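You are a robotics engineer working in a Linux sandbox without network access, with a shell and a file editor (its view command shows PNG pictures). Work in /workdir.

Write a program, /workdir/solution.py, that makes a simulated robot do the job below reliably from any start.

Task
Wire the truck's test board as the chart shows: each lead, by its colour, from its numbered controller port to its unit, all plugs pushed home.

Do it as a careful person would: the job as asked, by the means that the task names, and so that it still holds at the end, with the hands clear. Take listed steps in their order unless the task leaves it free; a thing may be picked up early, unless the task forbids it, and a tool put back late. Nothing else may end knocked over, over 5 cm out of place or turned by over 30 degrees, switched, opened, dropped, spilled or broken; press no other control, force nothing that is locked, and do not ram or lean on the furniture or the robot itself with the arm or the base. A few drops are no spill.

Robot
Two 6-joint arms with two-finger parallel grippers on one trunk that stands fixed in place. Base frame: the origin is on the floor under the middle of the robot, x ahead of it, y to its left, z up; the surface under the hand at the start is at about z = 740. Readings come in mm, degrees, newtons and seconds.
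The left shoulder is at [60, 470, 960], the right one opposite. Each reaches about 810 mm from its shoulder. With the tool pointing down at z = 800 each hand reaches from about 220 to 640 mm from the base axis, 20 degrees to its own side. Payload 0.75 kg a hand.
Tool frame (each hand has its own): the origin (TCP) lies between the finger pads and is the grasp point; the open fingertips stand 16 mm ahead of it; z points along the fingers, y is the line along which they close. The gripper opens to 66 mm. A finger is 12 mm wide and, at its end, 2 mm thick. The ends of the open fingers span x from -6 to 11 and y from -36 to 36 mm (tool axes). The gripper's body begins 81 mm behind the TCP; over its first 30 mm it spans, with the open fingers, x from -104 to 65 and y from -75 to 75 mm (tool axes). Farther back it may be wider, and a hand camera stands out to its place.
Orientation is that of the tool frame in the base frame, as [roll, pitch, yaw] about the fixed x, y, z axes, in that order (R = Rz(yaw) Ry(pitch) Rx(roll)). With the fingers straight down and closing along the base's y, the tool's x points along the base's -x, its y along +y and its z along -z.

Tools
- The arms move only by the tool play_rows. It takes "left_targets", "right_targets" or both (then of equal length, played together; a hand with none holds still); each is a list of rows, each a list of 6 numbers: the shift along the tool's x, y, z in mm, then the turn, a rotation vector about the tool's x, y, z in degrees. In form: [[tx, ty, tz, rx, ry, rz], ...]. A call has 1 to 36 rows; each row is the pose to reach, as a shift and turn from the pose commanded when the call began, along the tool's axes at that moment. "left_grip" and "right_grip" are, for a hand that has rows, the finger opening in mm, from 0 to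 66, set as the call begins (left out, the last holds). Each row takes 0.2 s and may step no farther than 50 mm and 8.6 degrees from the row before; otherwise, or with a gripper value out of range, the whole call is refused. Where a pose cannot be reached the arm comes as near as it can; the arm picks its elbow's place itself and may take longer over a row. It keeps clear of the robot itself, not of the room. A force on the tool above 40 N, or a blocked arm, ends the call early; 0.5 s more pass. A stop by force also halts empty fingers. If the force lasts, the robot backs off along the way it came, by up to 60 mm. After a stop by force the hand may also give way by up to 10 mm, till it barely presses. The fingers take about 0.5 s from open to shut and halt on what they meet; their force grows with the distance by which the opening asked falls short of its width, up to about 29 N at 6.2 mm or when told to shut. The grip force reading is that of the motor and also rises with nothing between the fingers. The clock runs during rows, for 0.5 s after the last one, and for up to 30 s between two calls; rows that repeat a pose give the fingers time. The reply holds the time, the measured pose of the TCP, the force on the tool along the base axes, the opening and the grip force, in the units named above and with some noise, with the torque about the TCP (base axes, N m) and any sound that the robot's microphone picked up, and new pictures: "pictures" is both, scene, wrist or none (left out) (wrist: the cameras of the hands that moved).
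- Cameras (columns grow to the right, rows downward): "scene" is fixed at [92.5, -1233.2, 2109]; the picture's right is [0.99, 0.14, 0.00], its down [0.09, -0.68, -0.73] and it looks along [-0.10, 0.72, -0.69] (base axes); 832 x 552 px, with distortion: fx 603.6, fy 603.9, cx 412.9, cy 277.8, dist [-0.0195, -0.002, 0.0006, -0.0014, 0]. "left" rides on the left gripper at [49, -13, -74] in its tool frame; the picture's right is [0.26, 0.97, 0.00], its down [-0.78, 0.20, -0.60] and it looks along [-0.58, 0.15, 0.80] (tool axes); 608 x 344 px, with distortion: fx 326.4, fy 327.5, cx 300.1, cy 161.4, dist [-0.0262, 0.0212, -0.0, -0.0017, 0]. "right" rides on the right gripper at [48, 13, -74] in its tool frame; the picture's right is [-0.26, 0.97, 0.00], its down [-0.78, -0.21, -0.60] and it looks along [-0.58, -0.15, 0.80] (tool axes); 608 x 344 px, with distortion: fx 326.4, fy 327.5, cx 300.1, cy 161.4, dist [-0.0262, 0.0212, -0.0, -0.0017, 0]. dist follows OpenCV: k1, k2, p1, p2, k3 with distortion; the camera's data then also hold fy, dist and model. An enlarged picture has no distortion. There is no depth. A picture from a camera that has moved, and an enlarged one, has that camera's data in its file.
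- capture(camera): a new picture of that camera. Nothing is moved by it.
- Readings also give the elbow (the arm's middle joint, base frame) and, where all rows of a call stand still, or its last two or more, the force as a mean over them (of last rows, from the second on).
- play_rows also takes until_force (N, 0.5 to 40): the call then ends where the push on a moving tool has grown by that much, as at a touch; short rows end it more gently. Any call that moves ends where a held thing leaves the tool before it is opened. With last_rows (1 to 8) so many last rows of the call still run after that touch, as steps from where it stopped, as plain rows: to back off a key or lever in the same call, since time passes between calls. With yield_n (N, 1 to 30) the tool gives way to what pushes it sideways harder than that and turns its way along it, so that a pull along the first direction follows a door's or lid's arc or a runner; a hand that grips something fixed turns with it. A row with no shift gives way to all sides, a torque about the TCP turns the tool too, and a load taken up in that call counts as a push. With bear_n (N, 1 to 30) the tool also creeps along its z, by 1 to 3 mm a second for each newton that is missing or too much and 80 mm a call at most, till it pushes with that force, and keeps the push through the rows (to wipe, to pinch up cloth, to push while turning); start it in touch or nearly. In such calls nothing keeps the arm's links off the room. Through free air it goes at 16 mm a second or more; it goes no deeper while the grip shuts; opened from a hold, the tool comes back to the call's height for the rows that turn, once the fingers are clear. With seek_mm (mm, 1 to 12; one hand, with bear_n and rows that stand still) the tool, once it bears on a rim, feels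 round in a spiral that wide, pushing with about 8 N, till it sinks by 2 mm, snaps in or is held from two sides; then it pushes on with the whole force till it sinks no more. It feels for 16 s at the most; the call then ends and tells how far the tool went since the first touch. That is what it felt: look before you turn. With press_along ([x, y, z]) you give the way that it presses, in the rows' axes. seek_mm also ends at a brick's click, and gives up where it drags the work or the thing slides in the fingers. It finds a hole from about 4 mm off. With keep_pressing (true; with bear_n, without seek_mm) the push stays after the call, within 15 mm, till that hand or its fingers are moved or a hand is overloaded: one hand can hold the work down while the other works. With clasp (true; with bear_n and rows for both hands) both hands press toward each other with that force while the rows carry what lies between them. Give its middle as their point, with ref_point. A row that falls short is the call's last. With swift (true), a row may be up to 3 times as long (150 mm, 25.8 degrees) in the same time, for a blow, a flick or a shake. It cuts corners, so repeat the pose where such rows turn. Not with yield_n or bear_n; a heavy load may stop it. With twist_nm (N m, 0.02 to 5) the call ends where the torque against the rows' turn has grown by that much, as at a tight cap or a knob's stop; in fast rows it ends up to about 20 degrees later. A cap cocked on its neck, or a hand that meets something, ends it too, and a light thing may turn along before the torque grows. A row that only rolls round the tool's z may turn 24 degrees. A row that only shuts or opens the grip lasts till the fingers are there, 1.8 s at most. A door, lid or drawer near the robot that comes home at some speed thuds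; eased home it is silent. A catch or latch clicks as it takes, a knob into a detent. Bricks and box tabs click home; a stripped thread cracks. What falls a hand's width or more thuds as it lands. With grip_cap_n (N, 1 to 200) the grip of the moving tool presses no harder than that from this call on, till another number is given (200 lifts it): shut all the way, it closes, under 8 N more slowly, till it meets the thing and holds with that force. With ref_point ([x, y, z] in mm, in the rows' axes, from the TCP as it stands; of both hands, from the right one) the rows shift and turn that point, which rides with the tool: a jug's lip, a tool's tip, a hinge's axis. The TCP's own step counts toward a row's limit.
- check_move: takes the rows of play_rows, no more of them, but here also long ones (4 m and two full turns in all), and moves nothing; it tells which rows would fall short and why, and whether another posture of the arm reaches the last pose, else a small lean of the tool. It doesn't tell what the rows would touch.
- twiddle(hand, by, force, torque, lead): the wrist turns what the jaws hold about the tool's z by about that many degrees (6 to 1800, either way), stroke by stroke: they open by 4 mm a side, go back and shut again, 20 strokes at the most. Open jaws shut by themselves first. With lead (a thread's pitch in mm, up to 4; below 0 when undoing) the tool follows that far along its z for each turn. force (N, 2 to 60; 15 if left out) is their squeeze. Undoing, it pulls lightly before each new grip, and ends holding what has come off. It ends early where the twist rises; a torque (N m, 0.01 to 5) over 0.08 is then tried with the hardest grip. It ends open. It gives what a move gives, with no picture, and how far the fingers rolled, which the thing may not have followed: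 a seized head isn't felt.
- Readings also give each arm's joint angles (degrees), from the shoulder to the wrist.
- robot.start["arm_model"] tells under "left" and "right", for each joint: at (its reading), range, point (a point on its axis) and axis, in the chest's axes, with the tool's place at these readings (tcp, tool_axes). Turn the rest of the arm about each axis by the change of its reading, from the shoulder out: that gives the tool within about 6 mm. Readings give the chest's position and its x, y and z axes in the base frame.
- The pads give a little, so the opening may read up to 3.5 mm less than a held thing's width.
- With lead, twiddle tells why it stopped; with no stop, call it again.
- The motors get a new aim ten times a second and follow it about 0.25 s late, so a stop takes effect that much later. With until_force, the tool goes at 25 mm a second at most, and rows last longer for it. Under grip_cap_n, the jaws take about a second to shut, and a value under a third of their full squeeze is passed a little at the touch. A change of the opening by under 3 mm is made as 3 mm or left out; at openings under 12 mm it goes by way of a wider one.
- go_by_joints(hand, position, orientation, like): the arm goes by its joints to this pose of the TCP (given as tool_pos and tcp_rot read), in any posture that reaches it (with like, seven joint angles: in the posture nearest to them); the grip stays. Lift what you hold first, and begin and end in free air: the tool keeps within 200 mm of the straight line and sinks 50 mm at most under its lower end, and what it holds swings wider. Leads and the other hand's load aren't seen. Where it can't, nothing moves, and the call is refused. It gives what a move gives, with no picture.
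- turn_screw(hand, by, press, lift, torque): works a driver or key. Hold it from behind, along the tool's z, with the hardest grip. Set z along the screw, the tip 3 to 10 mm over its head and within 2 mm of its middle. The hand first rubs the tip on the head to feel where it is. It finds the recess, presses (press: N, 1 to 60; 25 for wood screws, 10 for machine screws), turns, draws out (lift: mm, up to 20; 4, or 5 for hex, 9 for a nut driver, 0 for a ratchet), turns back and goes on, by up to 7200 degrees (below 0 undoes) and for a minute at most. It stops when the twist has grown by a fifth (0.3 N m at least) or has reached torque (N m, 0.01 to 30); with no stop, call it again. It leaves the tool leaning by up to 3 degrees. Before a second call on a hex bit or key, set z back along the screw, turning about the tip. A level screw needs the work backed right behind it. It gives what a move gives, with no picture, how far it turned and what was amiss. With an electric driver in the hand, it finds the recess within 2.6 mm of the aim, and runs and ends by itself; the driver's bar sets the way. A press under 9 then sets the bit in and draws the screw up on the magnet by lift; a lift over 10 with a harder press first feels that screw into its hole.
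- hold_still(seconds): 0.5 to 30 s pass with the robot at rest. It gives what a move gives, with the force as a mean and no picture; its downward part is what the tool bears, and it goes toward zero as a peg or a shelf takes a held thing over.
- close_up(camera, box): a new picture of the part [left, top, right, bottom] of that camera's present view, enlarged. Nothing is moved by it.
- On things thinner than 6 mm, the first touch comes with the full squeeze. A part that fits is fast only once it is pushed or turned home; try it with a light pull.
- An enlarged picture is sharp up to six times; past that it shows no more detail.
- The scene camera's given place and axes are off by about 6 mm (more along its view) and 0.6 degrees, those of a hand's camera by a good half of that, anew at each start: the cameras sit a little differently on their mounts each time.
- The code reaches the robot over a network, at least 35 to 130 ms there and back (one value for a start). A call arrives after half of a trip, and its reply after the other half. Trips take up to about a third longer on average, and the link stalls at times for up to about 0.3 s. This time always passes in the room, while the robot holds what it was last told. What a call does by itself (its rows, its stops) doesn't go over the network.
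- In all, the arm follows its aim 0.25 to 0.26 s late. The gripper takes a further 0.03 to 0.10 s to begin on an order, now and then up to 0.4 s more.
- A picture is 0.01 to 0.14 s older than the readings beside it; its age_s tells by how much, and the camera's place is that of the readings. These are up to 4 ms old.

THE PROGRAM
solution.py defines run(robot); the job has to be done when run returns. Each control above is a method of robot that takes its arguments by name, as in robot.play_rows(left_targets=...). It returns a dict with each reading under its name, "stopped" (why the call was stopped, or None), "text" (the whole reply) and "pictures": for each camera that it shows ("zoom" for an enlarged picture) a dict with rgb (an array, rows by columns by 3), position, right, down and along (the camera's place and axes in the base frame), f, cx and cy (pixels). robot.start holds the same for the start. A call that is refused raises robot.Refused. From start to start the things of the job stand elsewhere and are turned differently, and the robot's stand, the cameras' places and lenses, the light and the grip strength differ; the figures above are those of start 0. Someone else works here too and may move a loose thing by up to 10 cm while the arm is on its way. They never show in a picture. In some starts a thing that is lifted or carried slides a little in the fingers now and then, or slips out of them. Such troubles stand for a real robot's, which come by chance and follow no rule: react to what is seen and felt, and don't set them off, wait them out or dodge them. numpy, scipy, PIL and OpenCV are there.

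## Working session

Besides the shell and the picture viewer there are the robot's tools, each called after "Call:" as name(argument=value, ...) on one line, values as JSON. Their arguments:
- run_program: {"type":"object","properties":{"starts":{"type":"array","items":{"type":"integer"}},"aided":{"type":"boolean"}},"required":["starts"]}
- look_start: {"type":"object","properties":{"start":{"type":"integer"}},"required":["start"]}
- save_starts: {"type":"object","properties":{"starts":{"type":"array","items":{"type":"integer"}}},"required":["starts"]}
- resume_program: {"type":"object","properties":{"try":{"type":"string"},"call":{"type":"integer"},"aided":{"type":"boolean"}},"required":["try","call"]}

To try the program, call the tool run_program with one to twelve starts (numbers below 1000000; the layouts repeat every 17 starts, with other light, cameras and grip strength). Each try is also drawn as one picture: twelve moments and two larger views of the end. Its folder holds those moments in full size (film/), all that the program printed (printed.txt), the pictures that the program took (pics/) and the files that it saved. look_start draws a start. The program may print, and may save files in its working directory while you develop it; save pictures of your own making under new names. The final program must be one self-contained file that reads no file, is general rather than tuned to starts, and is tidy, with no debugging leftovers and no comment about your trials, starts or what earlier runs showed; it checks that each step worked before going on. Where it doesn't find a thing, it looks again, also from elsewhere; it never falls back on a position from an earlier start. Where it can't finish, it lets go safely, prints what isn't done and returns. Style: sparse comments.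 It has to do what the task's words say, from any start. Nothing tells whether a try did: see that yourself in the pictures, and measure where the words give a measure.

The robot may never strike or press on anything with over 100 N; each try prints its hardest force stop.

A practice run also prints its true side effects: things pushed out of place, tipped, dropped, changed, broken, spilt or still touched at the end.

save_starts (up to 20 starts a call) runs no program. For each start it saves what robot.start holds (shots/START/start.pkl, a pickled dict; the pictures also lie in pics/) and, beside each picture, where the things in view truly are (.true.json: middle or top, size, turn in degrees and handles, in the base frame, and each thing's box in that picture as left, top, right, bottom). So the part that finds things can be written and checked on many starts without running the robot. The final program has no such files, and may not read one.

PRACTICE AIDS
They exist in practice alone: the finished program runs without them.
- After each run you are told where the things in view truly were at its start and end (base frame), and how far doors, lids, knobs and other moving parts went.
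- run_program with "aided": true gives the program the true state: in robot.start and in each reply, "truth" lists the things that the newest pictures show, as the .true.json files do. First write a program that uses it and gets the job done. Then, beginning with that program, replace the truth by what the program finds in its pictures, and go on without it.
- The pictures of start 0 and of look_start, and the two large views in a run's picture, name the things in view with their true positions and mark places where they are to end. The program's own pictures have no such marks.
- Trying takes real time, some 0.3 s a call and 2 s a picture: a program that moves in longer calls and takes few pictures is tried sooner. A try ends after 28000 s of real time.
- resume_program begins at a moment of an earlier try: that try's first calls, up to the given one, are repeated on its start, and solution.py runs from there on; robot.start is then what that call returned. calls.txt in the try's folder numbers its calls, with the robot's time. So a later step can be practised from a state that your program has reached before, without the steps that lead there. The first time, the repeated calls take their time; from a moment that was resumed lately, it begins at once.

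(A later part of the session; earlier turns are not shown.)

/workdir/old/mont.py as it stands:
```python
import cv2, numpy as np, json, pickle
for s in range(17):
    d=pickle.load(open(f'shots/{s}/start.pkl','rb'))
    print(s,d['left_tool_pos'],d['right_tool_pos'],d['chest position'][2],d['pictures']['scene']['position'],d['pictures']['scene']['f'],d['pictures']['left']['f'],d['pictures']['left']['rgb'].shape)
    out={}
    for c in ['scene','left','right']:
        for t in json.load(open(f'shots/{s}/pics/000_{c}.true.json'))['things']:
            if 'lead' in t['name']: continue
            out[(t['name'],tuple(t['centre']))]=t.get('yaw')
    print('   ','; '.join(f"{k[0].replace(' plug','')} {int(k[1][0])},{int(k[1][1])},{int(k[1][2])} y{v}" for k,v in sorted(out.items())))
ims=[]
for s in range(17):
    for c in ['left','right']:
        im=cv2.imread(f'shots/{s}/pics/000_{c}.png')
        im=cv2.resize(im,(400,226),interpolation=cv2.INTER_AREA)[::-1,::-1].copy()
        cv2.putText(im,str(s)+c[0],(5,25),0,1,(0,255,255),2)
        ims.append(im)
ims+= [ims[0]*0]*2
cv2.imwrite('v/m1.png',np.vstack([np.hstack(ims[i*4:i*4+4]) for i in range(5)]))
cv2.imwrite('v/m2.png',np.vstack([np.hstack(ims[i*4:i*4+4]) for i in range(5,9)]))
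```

```bash
cd /workdir && cat p6.py
```

```text
# ---------------------------------------------------------------- choosing the next move

Move = namedtuple('Move', 'cost arm plug style socket spot')
SLANTS = {28: 0, 22: .6, 34: .6, 17: 2.5}  # slant of the fingers to the plug: its cost
OPEN = 26
# Where a plug that lies close to the board may be taken, in its frame: body, pin, boot.
HANDLES = {(0, 0, 0): 0, (0, 4, 0): 1, (0, -4, 0): 1, (17, 7, 0): 6, (17, -7, 0): 6,
           (-17, 6, 0): 5, (-17, -6, 0): 5, (-15, 0, 8): 8}
SLACK_REACH = 270  # how far from its socket the free plug of a lead comes to lie
TABLE_FRONT = 255  # nothing is laid down nearer to the robot's stand
LOOSE_SPAN = 345  # how far apart the plugs of a loose lead lie
# How a lead may be laid down: the slack left in it, and the turn of its plug from its line.
STRAIGHT = [(0, 0)]
CURVED = list(itertools.product((0, 45, 90), (0, -25, 25, -50, 50)))
PUSH_LEAD = np.array([0, 4, 0, 0, 0, 0])  # how far a push is commanded beyond the joints' places


class Planner(Bench):

    def __init__(self, robot):
        super().__init__(robot)
        self.wiring, self.tried = {}, []

    def open_sockets(self, colour):
        return [socket for socket in self.wiring[colour] if socket not in self.seated]

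    def mates(self, plug):
        return [mate for mate in self.loose if mate.colour == plug.colour and mate is not plug]

    def clutter(self, plug):
        """0 where a plug lies clear, 1 where another lead crosses it, 2 where one runs along it."""
        grade = 0
        for colour, points in self.cables.items():
            x, y, _ = place(inv(plug.pose), points).T
            near = (np.abs(x) < 12) & (np.abs(y) < OPEN / 2 + 4)
            if colour != plug.colour and near.sum() > 1:
                grade = max(grade, 1 + (np.ptp(x[near]) > 14))
        return grade

    def grasp_pose(self, arm, plug, hold):
        """The tool pose for a grasp, near the board as deep as there is room for, or None."""
        too_low, deepest = np.clip(self.level + 6 - plug.pose[2, 3], (0, -3), (np.inf, 0))
        for rise in np.arange(deepest, 6.1, 1.5) if self.cramped(plug) else (0,):
            tool = shifted(plug.pose @ inv(hold), rise * UP)
            q = arm.inverse(tool)
            if arm.strain(q) < np.inf:
                spheres = arm.spheres(q, OPEN) + (0, 0, too_low, 0)
                if self.board_room(spheres) > 1.5 and stand_room(spheres) > 0:
                    return tool
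        return None

    def grasp_cost(self, arm, plug, hold):
        tool = self.grasp_pose(arm, plug, hold)
        if tool is None:
            return np.inf
        q = arm.inverse(tool)
        spheres = arm.spheres(q, OPEN)
        cost = arm.strain(q) + arm.strain(arm.inverse(shifted(tool, 100 * UP)))
        cost += max(0, (tool - plug.pose @ inv(hold))[2, 3])
        for other in self.loose:
            if other.colour != plug.colour:
                local = place(inv(other.pose), spheres[:, :3])
                gaps = box_distance(local, [((-19, -6, -6), (21, 6, 6))]) - spheres[:, 3]
                cost += 6 * (gaps.min() < 2)
        return cost + 2 * max(0, 1 - self.board_room(spheres) / 20) + (0, 2, 8)[self.clutter(plug)]

    def insertion(self, arm, socket, hold):
        """The cost and azimuth of the best way for an arm to push a plug into a socket."""
        options = [(np.inf, 0)]
        for azimuth in range(-48, 49, 12):
            home = self.board @ upright(socket, azimuth)
            q = arm.inverse(home @ inv(hold))
            cost = arm.strain(q) + arm.strain(arm.inverse(self.lead_in(home) @ inv(hold)))
            if cost + arm.strain(q + PUSH_LEAD) < np.inf:
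                spheres = arm.spheres(q, 20)
                room = self.board_room(spheres[spheres[:, 2] > home[2, 3] - 2])
                if room > 3 and self.board_room(spheres) > 0:
                    options.append((cost + abs(azimuth + 10 * arm.side) / 40, azimuth))
        return min(options)

    @staticmethod
    def lead_in(home):
        return home @ frame((-38, 0, 65))

    def trailing(self, plug, socket):
        """Where a lead's free plug will lie once its other plug is in a socket."""
        anchor = self.on_board(*SOCKETS[socket])
        away = (plug.pose[:3, 3] - anchor)[:2]
        spot = anchor[:2] + away * min(norm(away) + 40, SLACK_REACH) / norm(away)
        swing = -np.sign(away[1]) * np.clip((norm(away) - 340) / 4, -25, 0)
        return plug._replace(pose=flat(*spot, self.level + 6, heading(away) + swing))

    def repeats(self, arm, plug, style):
        """A cost for grasps that were tried at this place before."""
        return sum(2 + 2 * (move.arm is arm) + 2 * (move.style == style)
                   for move in self.tried if coincide(move.plug, plug))

    def winding(self, arm, plug, hold, goal):
        """A cost for a way to a goal on which a begun lead would wind round the fingers."""
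        if self.lacks(plug.colour) != 1:
            return 0
        fixed, = (socket for socket in self.wiring[plug.colour] if socket in self.seated)
        ends = [arm.inverse(pose @ inv(hold)) for pose in (plug.pose, goal)]
        ahead = [np.cross((arm.forward(q) @ hold)[:3, 1], UP) for q in np.linspace(*ends, 6)]
        toward = self.on_board(*SOCKETS[fixed]) - np.linspace(plug.pose[:3, 3], goal[:3, 3], 6)
        bearings = (heading(toward.T) - heading(np.transpose(ahead))) % 360
        return 20 * (np.abs(np.diff(bearings)).max() > 180)

    def direct_moves(self, plug, insertions, sockets):
        for arm, (slant, cost), socket in itertools.product(self.arms, SLANTS.items(), sockets):
            if (arm, slant, socket) not in insertions:
                insertions[arm, slant, socket] = self.insertion(arm, socket, held(slant))[0]
            cost += insertions[arm, slant, socket] + self.repeats(arm, plug, (slant,))
            if cost < np.inf:
                cost += self.grasp_cost(arm, plug, held(slant))
            if cost < np.inf:
                cost += self.winding(arm, plug, held(slant), self.board @ upright(socket, 0))
                yield Move(cost, arm, plug, (slant,), socket, None)

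    def resting_places(self, plug, insertions, bends=STRAIGHT):
        """Places on the table from which a plug can be plugged in, by cost."""
        sockets = self.open_sockets(plug.colour)
        fixed = [self.on_board(*SOCKETS[s]) for s in self.wiring[plug.colour] if s not in sockets]
        anchors = fixed + [mate.pose[:3, 3] for mate in self.mates(plug)]
        behind = np.maximum(place(plug.pose, (-LOOSE_SPAN, 0, 0)), (TABLE_FRONT, -np.inf, 0))
        anchor = (anchors + [behind])[0]
        reaches = [SLACK_REACH] if fixed else LOOSE_SPAN + np.array([5, 40, 75])
        places = []
        for azimuth, reach, (slack, skew) in itertools.product(range(0, 360, 10), reaches, bends):
            spot = flat(*anchor[:2], self.level + 6, azimuth) @ flat(reach - slack, 0, 0, skew)
            x, y, _ = place(inv(self.board), spot[:3, 3])
            if spot[0, 3] > TABLE_FRONT and x < -115 and -330 < spot[1, 3] < 240:
                onward = self.direct_moves(plug._replace(pose=spot), insertions, sockets)
                cost = min((move.cost for move in onward), default=np.inf)
                cost += 3 * sum(norm((move.spot - spot)[:3, 3]) < 30 for move in self.tried
                                if move.socket is None and move.plug.colour == plug.colour)
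                cost += slack / 25 + abs(skew) / 12 + norm((spot - plug.pose)[:3, 3]) / 150
                places.append((cost, spot))
        return sorted((item for item in places if item[0] < np.inf), key=lambda item: item[0])

    def detours(self, plug, insertions, bends):
        """Moves that lay a plug down where it can be taken better."""
        places = [(cost, spot) for cost, spot in self.resting_places(plug, insertions, bends)
                  if norm((spot - plug.pose)[:3, 3]) > 30]
        handles = HANDLES if self.cramped(plug) else [(0, 0, 0)]
        styles = itertools.product((28, 14, 0, -14, -28), (0, -25, 25), (0, 180), handles)
        takings = []
        for style, arm in itertools.product(styles, self.arms):
            slant, lean, swivel, handle = style
            cost = abs(slant - 14) / 20 + abs(lean) / 8 + swivel / 30 + HANDLES[handle]
            cost += self.grasp_cost(arm, plug, held(*style)) + self.repeats(arm, plug, style)
            takings += [(cost, arm, style)] * bool(cost < np.inf)
        for taking, arm, style in sorted(takings, key=lambda taking: taking[0])[:30]:
            for cost, spot in places:
                cost += 8 + taking + self.grasp_cost(arm, plug._replace(pose=spot), held(*style))
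                if cost < np.inf:
                    cost += self.winding(arm, plug, held(*style), spot) - 20 * self.perched(plug)
                    yield Move(cost, arm, plug, style, None, spot)

    def sequel(self, move, insertions):
        """The cost of what a lead's first move leaves to be done with its other plug."""
        rest = [socket for socket in self.open_sockets(move.plug.colour) if socket != move.socket]
        mates = self.mates(move.plug)
        if len(rest) != 1 or not mates:
            return 15
        mate = mates[0] if self.perched(mates[0]) else self.trailing(mates[0], move.socket)
        x, y, _ = place(inv(self.board), mate.pose[:3, 3])
        cramped = np.clip((x + 135) / 10, 0, 12) + max(0, abs(y) - 270) / 20
        return min([12] + [m.cost for m in self.direct_moves(mate, insertions, rest)]) + cramped

    def turn_cost(self, colour):
        """A begun lead comes first, then leads that lie on top, and short spans before long."""
        if self.lacks(colour) == 1:
            return -40
        buried = sum(self.crossings.count((upper, colour)) > self.crossings.count((colour, upper))
                     for upper in self.wiring if self.lacks(upper))
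        port, unit = self.wiring[colour]
        return 20 * buried + norm(SOCKETS[port] - SOCKETS[unit]) / 30

    def plan(self):
        """The possible moves, best first."""
        insertions, options = {}, []
        for plug in self.loose:
            sockets = [] if self.perched(plug) else self.open_sockets(plug.colour)
            moves = list(self.direct_moves(plug, insertions, sockets))
            if min((move.cost for move in moves), default=np.inf) > 14:
                moves += self.detours(plug, insertions, STRAIGHT)
            moves = moves or list(self.detours(plug, insertions, CURVED))
            sequels = {}
            for move in moves:
                if move.socket not in sequels:
                    sequels[move.socket] = self.sequel(move, insertions)
                cost = move.cost + sequels[move.socket] + self.turn_cost(plug.colour)
                options.append(move._replace(cost=cost))
        return sorted(options, key=lambda move: move.cost)

    def next_move(self, side):
        """Looks at the leads, ever more widely, till there is a move. None if there isn't."""
        wanted = {colour: self.lacks(colour) for colour in self.wiring}
        begun = {colour: 1 for colour in wanted if wanted[colour] == 1}
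        for counts in (begun or wanted, wanted, dict.fromkeys(wanted, np.inf)):
            self.survey(counts, side)
            moves = self.plan()
            if moves:
                return moves[0]
            side = -side
        return None


# ---------------------------------------------------------------- taking and carrying a plug

class Handler(Planner):

    def close_look(self, arm, plug):
        """The plug's pose from the hand's camera above it, or None if it isn't there."""
        view = arm.view(plug.pose[:3, 3], 1.6)
        found = [other for other in self.plugs_in(view, plug.colour) if apart(plug, other) < 30]
        if not found:
            self.missed.append(plug)
            return None
        self.cables = {colour: cable_points(view, colour, self.level, self.hidden())
                       for colour in LEAD_COLOURS}
        plug = max(found, key=lambda other: other.score)
        spread = (5, 5, 4, 15, 10, 8) if self.cramped(plug) else (3, 3, 1.5, 1, 3, 5)
        fit = fit_plug(view, plug.colour, plug.pose, spread, 1, (6, 4, 3))
        return plug._replace(pose=levelled(fit.pose))

    def in_hand(self, arm, colour, expected):
        """The pose of the held plug in the tool frame, or None if it isn't seen in the fingers."""
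        if not arm.holding:
            return None
        view = arm.view(place(arm.pose, expected[:3, 3]), 1.8)
        view.blockers = [place(view.tool, finger(-arm.side, arm.gap))]
        guesses = [view.tool @ expected @ frame((along, 0, 0)) for along in (0, -7, 7)]
        fits = [view.fit(plug_shape(colour), lambda x: guess @ nudge(x), (4, .7, 1.5, 1, 3, 1), 1,
                         (12, 7, 4, 3), search=24) for guess in guesses]
        best = max(fits, key=lambda fit: fit.count)
        return inv(view.tool) @ best.pose if best.support > .5 else None

    def well_held(self, arm, grip, hold, socket):
        """Whether a plug sits in the fingers near enough to the planned way to be plugged in."""
        if grip is None or not arm.holding:
            return False
        along, _, across, _, slant, _ = np.abs(difference(hold, grip))
        return (along < 7 and across < 6.5
                and (slant < 14 or slant < 22 and self.insertion(arm, socket, grip)[0] < np.inf))

    def pinches(self, arm, colour, grip):
        """Lifts the held plug and moves it aside. True if another lead rides along."""
        inward = -np.sign(place(inv(self.board), arm.pose[:3, 3])[1]) * self.board[:3, 1]
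        riding = True
        for shift in (45 * UP, 20 * UP + 30 * inward):
            arm.move(shifted(arm.pose, shift), pace=16)
            view = arm.view(place(arm.pose, grip[:3, 3]), 1.8)
            depth = view.depth(place(view.tool, grip[:3, 3]))
            hidden = self.hidden() + [place(view.tool @ grip, BODY)]
            riding &= np.array([opened(cable_mask(view, other, hidden, depth), 2.4 * view.f / depth)
                                for other in LEAD_COLOURS if other != colour])
        return riding.sum() * (depth / view.f) ** 2 > 30

    def rise(self, arm):
        """Lifts the hand into free air."""
        pose = arm.pose
        for inward in (0, .1, .25):
            shift = (arm.shoulder - pose[:3, 3]) * inward
            shift[2] = max(0, self.level + 190 - pose[2, 3])
            if arm.move(shifted(pose, shift)):
                return

    def approach(self, arm, plug, hold):
        """Brings the open fingers over a plug. Gives the plug as seen from there, or None."""
        self.park(self.other(arm))
        tool = self.grasp_pose(arm, plug, hold)
        above = [arm.inverse(shifted(tool, UP * (self.level + height - tool[2, 3])))
                 for height in (185, 150, 115)]
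        if not any(self.travel(arm, q, 66) for q in above if arm.strain(q) < np.inf):
            return None
< truncated lines 278-369 >
...t < (.28 if fit.count > 50 else .35):
            return None
        view.blockers = own
        view.displace(self.board @ inv(fit.pose))
        view.blockers.append(min(fingers, key=lambda points: norm(points.mean(0) - view.eye)))
        view.veil = self.other_leads(view, colour)
        return view

    def sight_plug(self, holder, colour, grip, socket, spread):
        """The held plug's pose in the tool frame by the other hand's picture, or None.

        The spread tells how far off it may be, along the base's axes.
        """
        tool = holder.pose
        view = self.side_view(self.other(holder), socket, colour, tool @ grip)
        if view is None:
            return None
        fit = fit_plug(view, colour, tool @ grip, (*spread, 1, 4, .1), 1, (7, 5, 3, 3), search=30)
        return inv(tool) @ fit.pose if fit.support > .45 and fit.count > 20 else None

    def seat_gap(self, arm, plug, socket):
        """How far a plug stands above home, from an arm's camera; None if it isn't seen there."""
        home = self.board @ plug.pose
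        view = self.side_view(arm, socket, plug.colour, home)
        if view is None:
            return None
        fits = [fit_plug(view, plug.colour, shifted(home, gap * UP), (.4, .4, 3, 15, 2, 2), 1,
                         (8, 5, 3, 3)) for gap in (0, 3, 6, 9)]
        best = max(fits, key=lambda fit: fit.count)
        return best.pose[2, 3] - home[2, 3] if best.support > .5 else None

    @staticmethod
    def touch_down(arm, pose):
        """Lowers the pin till it stands on something. Gives how far below a tool pose that is."""
        arm.move(shifted(pose, 5 * UP), pace=5)
        for _ in range(4):
            before = arm.pose
            arm.press([shifted(pose, (before[2, 3] - pose[2, 3] - 2) * UP)], 4)
            if before[2, 3] - arm.pose[2, 3] < 1.5:
                break
        return pose[2, 3] - arm.pose[2, 3]

    @staticmethod
    def hover(arm, rim, heights):
        """Brings the pin down by steps to just over the tool pose at which it touches the rim."""
        for height in (*heights, 2, 1.5):
            if height > 2 or norm((arm.pose - rim)[:2, 3]) > .8:
                arm.move(shifted(rim, height * UP), pace=max(2, height / 2.5))

    @staticmethod
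    def over_lead(arm, colour, grip, socket):
        """Whether another lead runs under the held plug, behind its pin, and would be pinned."""
        plug = arm.pose @ grip
        view = arm.view(place(plug, (16, 0, 0)), 1.8)
        scale = view.f / view.depth(plug[:3, 3])
        leads = [view.masks[other] for other in LEAD_COLOURS if other not in (colour, socket)]
        zones = view.paint([place(plug, points) for points in (UNDER_BODY, PIN, BODY)])
        zones = zones[opened(np.any(leads, axis=0), 1.8 * scale)]
        return (zones == 1).sum() > 8 * scale ** 2 and (zones == 2).sum() < 4 * scale ** 2

    def sweep(self, arm, rim):
        """Comes at the socket anew, low and from the front, so that the body shoves leads back."""
        for back, height, pace in ((0, 45, 10), (26, 45, 10), (26, 5, 6), (0, 4.5, 4)):
            arm.move(shifted(rim, height * UP - back * self.board[:3, 0]), pace=pace)
        self.hover(arm, rim, (3.5, 2.5))

    @staticmethod
    def enters(arm, rim):
        """Lowers the hovering pin past the rim. True if it sinks."""
        arm.move(shifted(rim, -1.3 * UP), pace=2, learn=False)
        for force in (3.5, 7):
            arm.press([shifted(arm.pose, -UP)], force)
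        return arm.holding and rim[2, 3] - arm.pose[2, 3] > 2

    @staticmethod
    def push(arm, grip):
        """Pushes ever harder, rocking the plug about its pin. True if it snaps in."""
        start = arm.pose
        pin = frame(place(start @ grip, (16, 0, 0)))
        cone = [3.5 * turn((0, 0, azimuth))[0] for azimuth in range(0, 361, 30)]
        rocking = [pivoted(start, pin, lean) for lean in cone] + [start]
        for force in (10, 14, 14, 18, 21, 24, 27):
            sink = (arm.pose[2, 3] - start[2, 3] - 1) * UP
            poses = rocking if force > 10 else [start]
            reply = arm.press([shifted(pose, sink) for pose in poses], force)
            snapped = any(sound in reply['text'] for sound in ('snap', 'click'))
            if snapped or reply['stopped'] or arm.pose[2, 3] < start[2, 3] - 9:
                break
        if snapped and not reply['stopped']:
            sink = (arm.pose[2, 3] - start[2, 3] - 1) * UP
            arm.press([shifted(start, sink)], max(21, force + 4))
        arm.press([arm.pose], 1)
        return snapped

    def drive_home(self, arm, plug, grip, socket):
        """Pushes an entered plug home, gripping it anew if the fingers slide. True if it is in."""
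        start, home = arm.pose, self.board @ plug.pose
        for _ in range(3):
            if self.push(arm, grip):
                return True
            gap = self.seat_gap(self.other(arm), plug, socket)
            if gap is None or gap > 4.5:
                return False
            if gap < .8:
                break
            arm.grip(18)
            arm.move(shifted(start, (home[2, 3] + gap + 1 - (start @ grip)[2, 3]) * UP), pace=3)
            arm.grip(0)
        return True

    @staticmethod
    def withdraw(arm, rim):
        """Draws the pin out of a socket, leaning the plug while it sticks. True if it came free."""
        arm.relax()
        start, mouth = arm.pose, rim @ frame((21, 0, 0))
        for lean in (0, -10, -20, 6, 12):
            tool = pivoted(start, mouth, (0, lean, 0))
            if lean:
                arm.move(tool, pace=3, learn=False)
            arm.move(shifted(tool, 9 * UP), pace=3, learn=False)
            if arm.pose[2, 3] > tool[2, 3] + 4.5:
                return True
        arm.move(start, pace=3, learn=False)
        return False

    def plug_in(self, arm, plug, grip, socket):
        """Takes a held plug from the lead-in to home. True if it is to be left in the socket.

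        The pin first touches down beside the socket: that gives its height, and with the
        height known the side view gives its place. After repeated misses the aim is varied.
        """
        rim = shifted(self.board @ plug.pose, 10 * UP)
        arm.move(shifted(rim, 14 * UP) @ inv(grip), pace=12)
        for angle, guesses in ((75, (0, 0, 2.5)), (55, (0, 0, -2.5)), (105, (0, 2.5, 5))):
            self.watch(arm, socket, heading(-rim[:3, 2]) + angle * arm.side)
            seen = self.sight_plug(arm, plug.colour, grip, socket, (2.5, 2.5, 1))
            if not arm.holding:
                break
            if seen is None:
                before = self.board
                self.track_board(self.other(arm).view())
                if self.board is not before:
                    break
                continue
            as_held, grip = grip, seen
            sunk = self.touch_down(arm, shifted(rim, -9 * self.board[:3, 0]) @ inv(grip))
            grip = inv(arm.pose) @ shifted(arm.pose @ grip, sunk * UP)
            for ahead in guesses:
                seen = self.sight_plug(arm, plug.colour, grip, socket, (2.5, 2.5, .2))
                arm.relax()
                arm.lift(14)
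                if seen is None or not arm.holding:
                    break
                grip = seen @ frame((0, 0, -ahead))
                self.hover(arm, rim @ inv(grip), (12, 6, 2.5))
                if self.over_lead(arm, plug.colour, as_held, socket):
                    self.sweep(arm, rim @ inv(grip))
                if self.enters(arm, rim @ inv(grip)):
                    return self.drive_home(arm, plug, grip, socket) or not self.withdraw(arm, rim)
            arm.relax()
            arm.lift((rim @ inv(grip))[2, 3] + 14 - arm.pose[2, 3])
            grip = self.in_hand(arm, plug.colour, grip)
            if not self.well_held(arm, grip, held(28), socket):
                break
        return False

    @staticmethod
    def way_out(tool, home):
        """Tool poses by which the open fingers draw back from a standing plug."""
        return [shifted(tool, home[:3, 2] * back + up * UP)
                for back, up in ((12, 4), (60, 26), (100, 56))]

    def let_go(self, arm, home):
        arm.grip(22)
        for pose, pace in zip(self.way_out(arm.pose, home), (6, 14, 18)):
            arm.move(pose, pace=pace)

    def regrasp(self, arm, plug, hold):
        """Takes hold of a standing plug by sight. Gives its pose in the tool frame, or None."""
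        pose = plug.pose
        near, halfway, far = self.way_out(pose @ inv(hold), pose)
        if not (arm.move(far, pace=18) and arm.move(halfway, pace=14)):
            return None
        view = arm.view(pose[:3, 3], 1.8)
        view.veil = self.other_leads(view, plug.colour)
        guesses = [pose @ nudge((0, 0, 0, roll, 0, 0)) for roll in (0, -30, 30)]
        fits = [fit_plug(view, plug.colour, guess, (4, 4, 2, 15, 1, 1), 1, (7, 5, 3, 3), search=30)
                for guess in guesses]
        best = max(fits, key=lambda fit: fit.count)
        shift = (best.pose - pose)[:3, 3] * (best.support > .5)
        for tool, pace in ((near, 10), (pose @ inv(hold), 4)):
            arm.move(shifted(tool, shift), 22, pace, learn=False)
            if norm((arm.pose - shifted(tool, shift))[:3, 3]) > 4:
                return None
        middle = place(inv(arm.pose), pose[:3, 3] + shift) * (1, 0, 1)
        arm.grip(0)
        return frame(middle, hold[:3, :3]) if arm.gap > 8.5 else None

    def press_again(self, socket, gap, twists):
        """Pushes a proud plug once more. Twisting it first frees a lead that is caught under it."""
        plug, hold = self.seated.pop(socket), held(28)
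        arm = min(self.arms, key=lambda arm: self.insertion(arm, socket, hold))
        cost, azimuth = self.insertion(arm, socket, hold)
        self.seated[socket] = plug
        pose = shifted(self.board @ upright(socket, azimuth), gap * UP)
        above = shifted(self.way_out(pose @ inv(hold), pose)[-1], 90 * UP)
        self.park(self.other(arm))
        if cost == np.inf or not self.travel(arm, arm.inverse(above), 44):
            return
        grip = self.regrasp(arm, plug._replace(pose=pose), hold)
        if grip is not None:
            self.seated[socket] = plug._replace(pose=upright(socket, azimuth))
            start, axis = arm.pose, frame(place(arm.pose, grip[:3, 3]))
            for twist in np.clip(twists, min(0, -36 - azimuth), max(0, 36 - azimuth)):
                for angle in (twist, twist / 2):
                    if arm.move(pivoted(start, axis, (0, 0, angle)), pace=6, learn=False):
                        break
            if gap > 3:
                self.push(arm, grip)
            else:
                for force in (12, 21, 1):
                    arm.press([shifted(arm.pose, -UP * (force > 1))], force)
        self.let_go(arm, pose)
        self.rise(arm)

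    def inspect(self, socket):
        """How far a plug stands above home, by a second view if in doubt; None if none shows it."""
        arm, gaps = self.arms[int(SOCKETS[socket][1] < 0)], []
        self.park(self.other(arm))
        for azimuth in (-50, 0, -90, 40):
            if self.face(arm, self.on_board(*SOCKETS[socket]), azimuth * arm.side, 20, 300):
                gaps += [self.seat_gap(arm, self.seated[socket], socket)]
                gaps = [gap for gap in gaps if gap is not None]
                if gaps and (gaps[-1] < HOME or len(gaps) == 2):
                    break
        return np.mean(gaps) if gaps else None

    def confirm(self, socket):
        """Checks a plug by sight and pushes it again if need be. One that is gone is loose."""
        for twists in ((), (-24, 24, 0), (24, -24, 0), None):
            gap = self.inspect(socket)
            if gap is None:
                del self.seated[socket]
            if gap is None or gap < HOME or twists is None:
                return gap is not None and gap < HOME
            self.press_again(socket, gap, twists)

    def deliver(self, move, grip):
        """Carries a held plug to its socket and checks it there. False if it isn't left there."""
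        arm, socket, hold = move.arm, move.socket, held(*move.style)
        cost, azimuth = self.insertion(arm, socket, grip)
        if cost == np.inf:
            cost, azimuth = self.insertion(arm, socket, hold)
        plug = Plug(move.plug.colour, upright(socket, azimuth), 1)
        home = self.board @ plug.pose
        if cost == np.inf or not self.carry(arm, self.lead_in(home) @ inv(grip)):
            return False
        seen = self.in_hand(arm, plug.colour, grip)
        grip = grip if seen is None else seen
        if not self.well_held(arm, grip, hold, socket):
            return False
        if not self.plug_in(arm, plug, grip, socket) and not arm.empty:
            return False
        self.let_go(arm, home)
        self.seated[socket] = plug
        gap = self.seat_gap(self.other(arm), plug, socket)
        self.park(self.other(arm))
        self.rise(arm)
        if gap is None or gap > HOME:
            self.confirm(socket)
        return True

    def perform(self, move):
        """Takes a plug and plugs it in, or else lays it on the table."""
        self.tried.append(move)
        hold, detour = held(*move.style), move.socket is None
        grip = self.take(move.arm, move.plug, hold, move.socket)
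        if grip is not None and (detour or not self.deliver(move, grip)):
            spots = [spot for _, spot in self.resting_places(move.plug, {})]
            self.lay_down(move.arm, [move.spot] * detour + spots + [move.plug.pose], hold)

    def wire(self):
        """Plugs in all leads and looks them over. Gives the sockets that aren't done."""
        side, doubtful = 1, []
        for _ in range(MOST_MOVES):
            if not self.free_sockets():
                in_line = sorted(SOCKETS, key=lambda socket: SOCKETS[socket][1])
                doubtful = [socket for socket in in_line if not self.confirm(socket)]
            move = self.next_move(side) if self.free_sockets() else None
            if move is None:
                break
            self.perform(move)
            side = move.arm.side
        return doubtful + self.free_sockets()

    def work(self):
        """Does the job. Gives what isn't done."""
        if not any(self.calibrate() for _ in range(3)):
            return ['the test board was not found, so no lead is plugged in']
        self.wiring = self.read_chart()
        if not self.wiring:
            return ['the chart could not be read, so no lead is plugged in']
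        undone = self.wire()
        return [f'the {colour} lead is not home in {name}'
                for colour, (port, unit) in self.wiring.items()
                for socket, name in ((port, f'port {port}'), (unit, f'the {unit} unit'))
                if socket in undone]


def run(robot):
    job = Job(robot)
    for failure in job.work():
        print('Not done:', failure)
    for arm in job.arms:
        job.park(arm)
```

```bash
cd /workdir && sed -n 276,372p p6.py; cat mont.py; ls runs | tail -30; ls runs/052_start158 runs/052_start158/pics | head -40; ls runs/052_start158/pics | wc -l
```

```text
        if not any(self.travel(arm, q, 66) for q in above if arm.strain(q) < np.inf):
            return None
        for height, gap in ((60, 44), (28, OPEN + 6)):
            tool = plug.pose @ inv(hold)
            ahead = tool[:3, 0] * (1, 1, 0) * max(0, .45 - tool[2, 0])
            if not arm.move(shifted(tool, height * (UP + ahead)), gap):
                return None
            plug = self.close_look(arm, plug)
            if plug is None or self.grasp_pose(arm, plug, hold) is None:
                return None
        return plug

    def take(self, arm, plug, hold, socket):
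        """Picks a plug up. Gives its pose in the tool frame, or None with the hand in free air."""
        plug = self.approach(arm, plug, hold)
        if plug:
            tool = self.grasp_pose(arm, plug, hold)
            crowded = self.clutter(plug) > 0 or self.perched(plug)
            arm.move(shifted(tool, 12 * UP), OPEN, pace=8)
            for rise in (2, 4, 5.5) if self.clutter(plug) else (0,):
                arm.move(shifted(tool, rise * UP), pace=5, learn=False)
                arm.grip(0)
                grasped, grip = arm.pose, None
                if not arm.empty:
                    arm.lift(15)
                    grip = inv(grasped) @ plug.pose
                    if socket is not None:
                        expected = hold @ frame((0, 0, tool[2, 3] - grasped[2, 3]))
                        grip = self.in_hand(arm, plug.colour, expected)
                        grip = grip if self.well_held(arm, grip, hold, socket) else None
                    if grip is not None and not (crowded and self.pinches(arm, plug.colour, grip)):
                        return grip
                    arm.move(grasped, pace=8, learn=False)
                arm.grip(OPEN)
                if grip is None:
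                    break
                arm.lift(8)
        self.rise(arm)
        return None

    def carry(self, arm, pose):
        """Lifts a held plug and swings it to a tool pose. True if it arrived."""
        def room(path):
            spheres = np.vstack([arm.spheres(q, 12) for q in path[1:]])
            height = (spheres[:, 2] - spheres[:, 3]).min() - self.level
            return min(self.board_room(spheres), height - 8, 12)

        arm.lift(self.level + 95 - arm.pose[2, 3], pace=22)
        paths = [arm.swing(arm.q, arm.inverse(pose), rise) for rise in (15, 45, 80, 120)]
        path = max(paths, key=room)
        return room(path) > 5 and arm.follow(path, pace=18)

    def lay_down(self, arm, spots, hold):
        """Puts a held plug on the first of some places that the hand gets to, and lets go."""
        self.park(self.other(arm))
        for spot in spots:
            tool = self.grasp_pose(arm, Plug(None, spot, 1), hold)
            if not arm.empty and tool is not None and self.carry(arm, shifted(tool, 60 * UP)):
                arm.move(shifted(tool, 3 * UP), pace=12, learn=False)
                break
        arm.grip(OPEN)
        self.rise(arm)


# ---------------------------------------------------------------- plugging in

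HOME = .9  # the most that a plug which is home seems to stand proud
MOST_MOVES = 30


class Job(Handler):

    def watch(self, holder, socket, azimuth):
        """Brings the other hand's camera to a clear side view of a socket."""
        arm, target = self.other(holder), self.on_board(*SOCKETS[socket] + 10 * UP)
        spheres = holder.spheres(holder.q, 12)
        spheres = spheres[norm(spheres[:, :3] - target, axis=1) > 45]

        def blocked(q):
            ray = np.linspace(target, (arm.forward(q) @ arm.mount)[:3, 3], 30)[2:]
            past = (norm(ray[:, None] - spheres[:, :3], axis=2) - spheres[:, 3]).min()
            past = min(past, self.board_room(np.c_[ray, np.zeros(len(ray))]))
            return max(0, 16 - past) / 2

        return self.face(arm, target, azimuth, 10, 340, blocked)

    def side_view(self, arm, socket, colour, plug_pose):
        """An enlarged picture of a plug at a socket, its camera's pose set by the board in it."""
        target, other = self.on_board(*SOCKETS[socket] + 12 * UP), self.other(arm)
        view = arm.view(target, min(5, norm(target - (arm.pose @ arm.mount)[:3, 3]) / 115))
        own, fingers = view.blockers, other.fingers()
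        view.blockers = own + fingers + [place(other.pose, PALM), place(plug_pose, BODY)]
        fit = fit_board(view, self.board, .6, self.free_sockets(), search=36)
        if fit.support < (.28 if fit.count > 50 else .35):
            return None
        view.blockers = own
        view.displace(self.board @ inv(fit.pose))
import sys,glob,cv2,numpy as np,os
run,cols,w,lo,hi=sys.argv[1],*map(int,sys.argv[2:6])
fs=[f for f in sorted(glob.glob(f'runs/{run}/pics/*.png')) if lo<=int(os.path.basename(f).split('_')[0])<=hi]
ims=[]
for f in fs:
    im=cv2.imread(f); h=int(w*344/608); im=cv2.resize(im,(w,h),interpolation=cv2.INTER_AREA)
    cv2.putText(im,os.path.basename(f)[:-4],(3,15),0,.55,(0,255,255),2); ims.append(im)
while len(ims)%cols: ims.append(np.zeros_like(ims[0]))
cv2.imwrite(sys.argv[6] if len(sys.argv)>6 else 'v/a.png',np.vstack([np.hstack(ims[i:i+cols]) for i in range(0,len(ims),cols)]))
print(len(fs))
048_start114
048_start115
048_start139
048_start98
049_start116
049_start117
049_start118
049_start119
049_start120
049_start121
049_start124
049_start125
049_start126
049_start129
049_start140
049_start156
050_start124
051_start124
052_start127
052_start128
052_start130
052_start131
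052_start132
052_start133
052_start134
052_start135
052_start136
052_start137
052_start158
052_start173
runs/052_start158:
calls.txt
film
film.png
pics
printed.txt
solution.py

runs/052_start158/pics:
000_left.json
000_left.png
000_right.json
000_right.png
000_scene.json
000_scene.png
005_left.json
005_left.png
007_left.json
007_left.png
010_left.json
010_left.png
012_left.json
012_left.png
014_left.json
014_left.png
017_left.json
017_left.png
020_left.json
020_left.png
022_left.json
022_left.png
024_left.json
024_left.png
027_left.json
027_left.png
030_left.json
030_left.png
032_left.json
032_left.png
037_right.json
438
```

```bash
cd /workdir && wc -l runs/052_start158/calls.txt; ls runs/052_start158/pics/*.png | xargs -n1 basename | tr '\n' ' '; echo; tail -150 runs/052_start158/calls.txt | cut -c1-150 | head -20
```

```text
764 runs/052_start158/calls.txt
000_left.png 000_right.png 000_scene.png 005_left.png 007_left.png 010_left.png 012_left.png 014_left.png 017_left.png 020_left.png 022_left.png 024_left.png 027_left.png 030_left.png 032_left.png 037_right.png 040_right.png 042_right.png 045_right.png 047_right.png 049_right.png 052_right.png 054_right.png 056_right.png 059_right.png 062_right.png 064_right.png 067_right.png 072_left.png 074_left.png 075_zoom.png 076_zoom.png 077_zoom.png 081_left.png 086_right.png 087_zoom.png 088_zoom.png 089_zoom.png 094_right.png 098_zoom.png 100_zoom.png 106_zoom.png 110_zoom.png 113_zoom.png 118_zoom.png 125_zoom.png 138_zoom.png 144_right.png 148_right.png 152_zoom.png 154_zoom.png 159_zoom.png 163_zoom.png 166_zoom.png 170_zoom.png 178_zoom.png 191_zoom.png 197_right.png 198_zoom.png 199_zoom.png 200_zoom.png 204_right.png 208_left.png 209_zoom.png 210_zoom.png 211_zoom.png 217_zoom.png 219_zoom.png 224_zoom.png 228_zoom.png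 231_zoom.png 236_zoom.png 242_zoom.png 255_zoom.png 261_right.png 266_zoom.png 268_zoom.png 280_left.png 286_zoom.png 288_zoom.png 293_zoom.png 296_zoom.png 300_zoom.png 304_zoom.png 310_zoom.png 323_zoom.png 328_right.png 329_zoom.png 330_zoom.png 331_zoom.png 335_right.png 339_left.png 340_zoom.png 341_zoom.png 342_zoom.png 347_zoom.png 349_zoom.png 355_zoom.png 357_zoom.png 359_zoom.png 366_zoom.png 368_zoom.png 370_zoom.png 372_zoom.png 376_zoom.png 380_zoom.png 387_zoom.png 406_zoom.png 411_right.png 417_zoom.png 419_zoom.png 424_zoom.png 427_zoom.png 430_zoom.png 434_zoom.png 441_zoom.png 445_zoom.png 451_zoom.png 463_zoom.png 469_left.png 474_zoom.png 476_zoom.png 482_zoom.png 484_zoom.png 491_right.png 494_right.png 497_zoom.png 499_zoom.png 511_right.png 514_right.png 518_left.png 521_left.png 526_right.png 529_right.png 533_left.png 536_left.png 540_right.png 542_right.png 544_right.png 549_left.png 551_left.png 553_left.png 557_right.png 559_right.png 563_left.png 565_left.png 571_zoom.png 573_zoom.png 578_zoom.png 581_zoom.png 584_zoom.png 588_zoom.png 596_zoom.png 609_zoom.png 614_right.png 619_zoom.png 622_left.png 625_left.png 630_right.png 634_zoom.png 638_right.png 643_zoom.png 646_left.png 649_left.png 654_right.png 659_zoom.png 662_left.png 665_left.png 669_right.png 675_zoom.png 678_left.png 681_left.png 685_right.png 688_zoom.png 691_right.png 694_right.png 698_left.png 702_left.png 706_right.png 709_right.png 713_left.png 716_left.png 720_right.png 724_left.png 728_left.png 732_right.png 735_right.png 739_left.png 742_left.png 746_right.png 749_right.png 754_left.png 756_left.png 758_left.png 762_right.png 764_right.png 765_zoom.png 766_zoom.png 767_zoom.png 770_right.png 774_left.png 775_zoom.png 776_zoom.png 777_zoom.png 780_left.png 784_right.png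 787_right.png 792_left.png 795_left.png 799_right.png 801_right.png 803_right.png 807_left.png 809_left.png 811_left.png 815_right.png 817_right.png 821_left.png 823_left.png 
615 1211.0 s go_by_joints
616 1215.8 s play_rows
617 1217.6 s play_rows
618 1217.7 s close_up
619 1219.7 s play_rows
620 1225.3 s play_rows
621 1225.4 s capture
622 1233.4 s play_rows
623 1234.6 s play_rows
624 1234.7 s capture
625 1239.7 s play_rows
626 1240.5 s go_by_joints
627 1245.4 s play_rows
628 1245.5 s capture
629 1251.0 s play_rows
630 1253.0 s play_rows
631 1253.1 s close_up
632 1255.1 s play_rows
633 1259.3 s play_rows
634 1259.4 s capture
```

View /workdir/runs/052_start158/film.png

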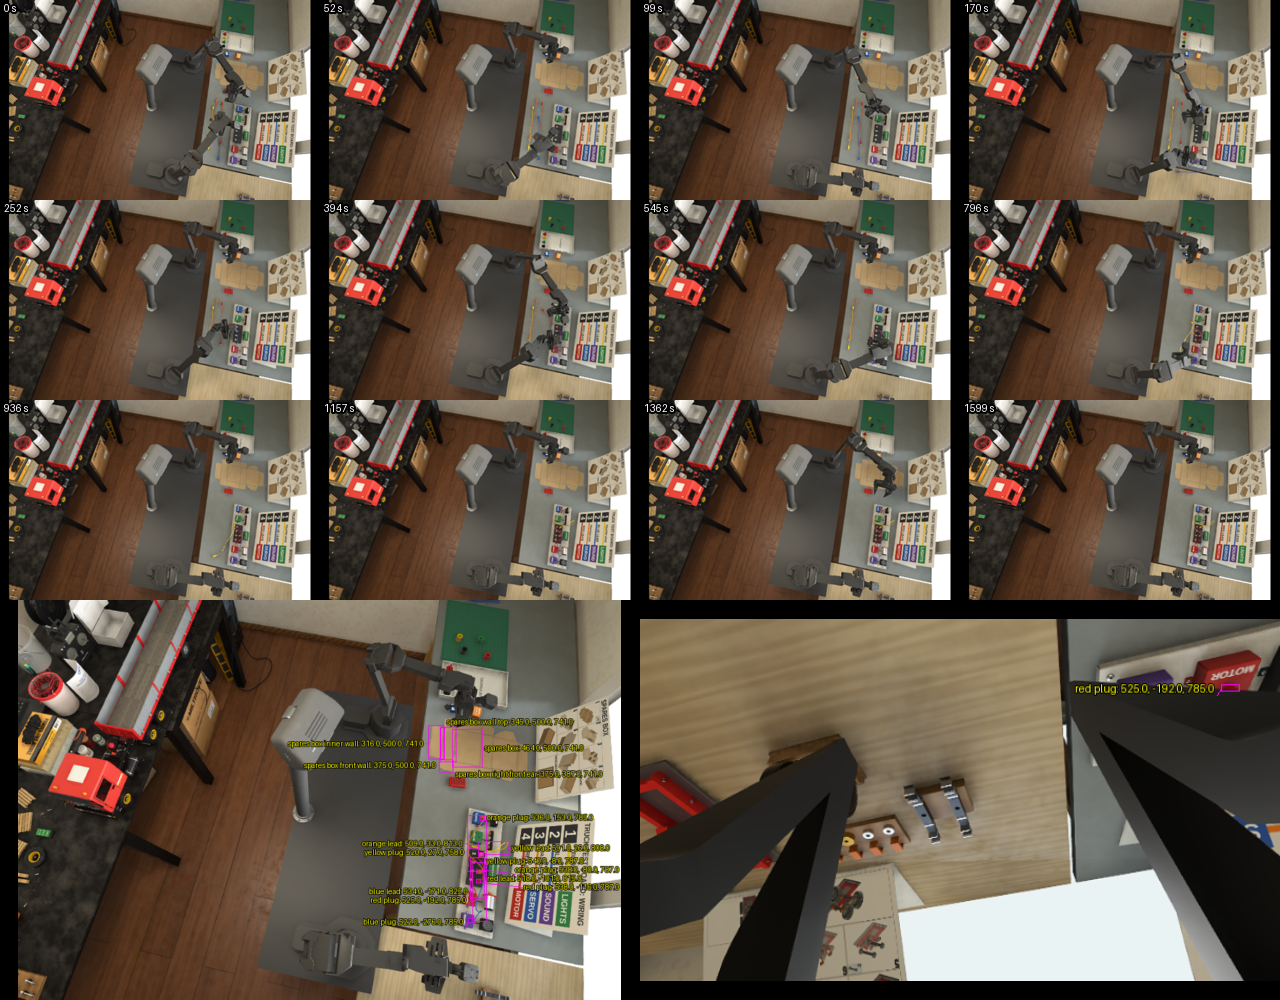

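```bash
cd /workdir && python mont.py 052_start158 5 380 410 545 v/a.png; python mont.py 052_start158 5 380 546 700 v/b.png
```

```text
31
38
```

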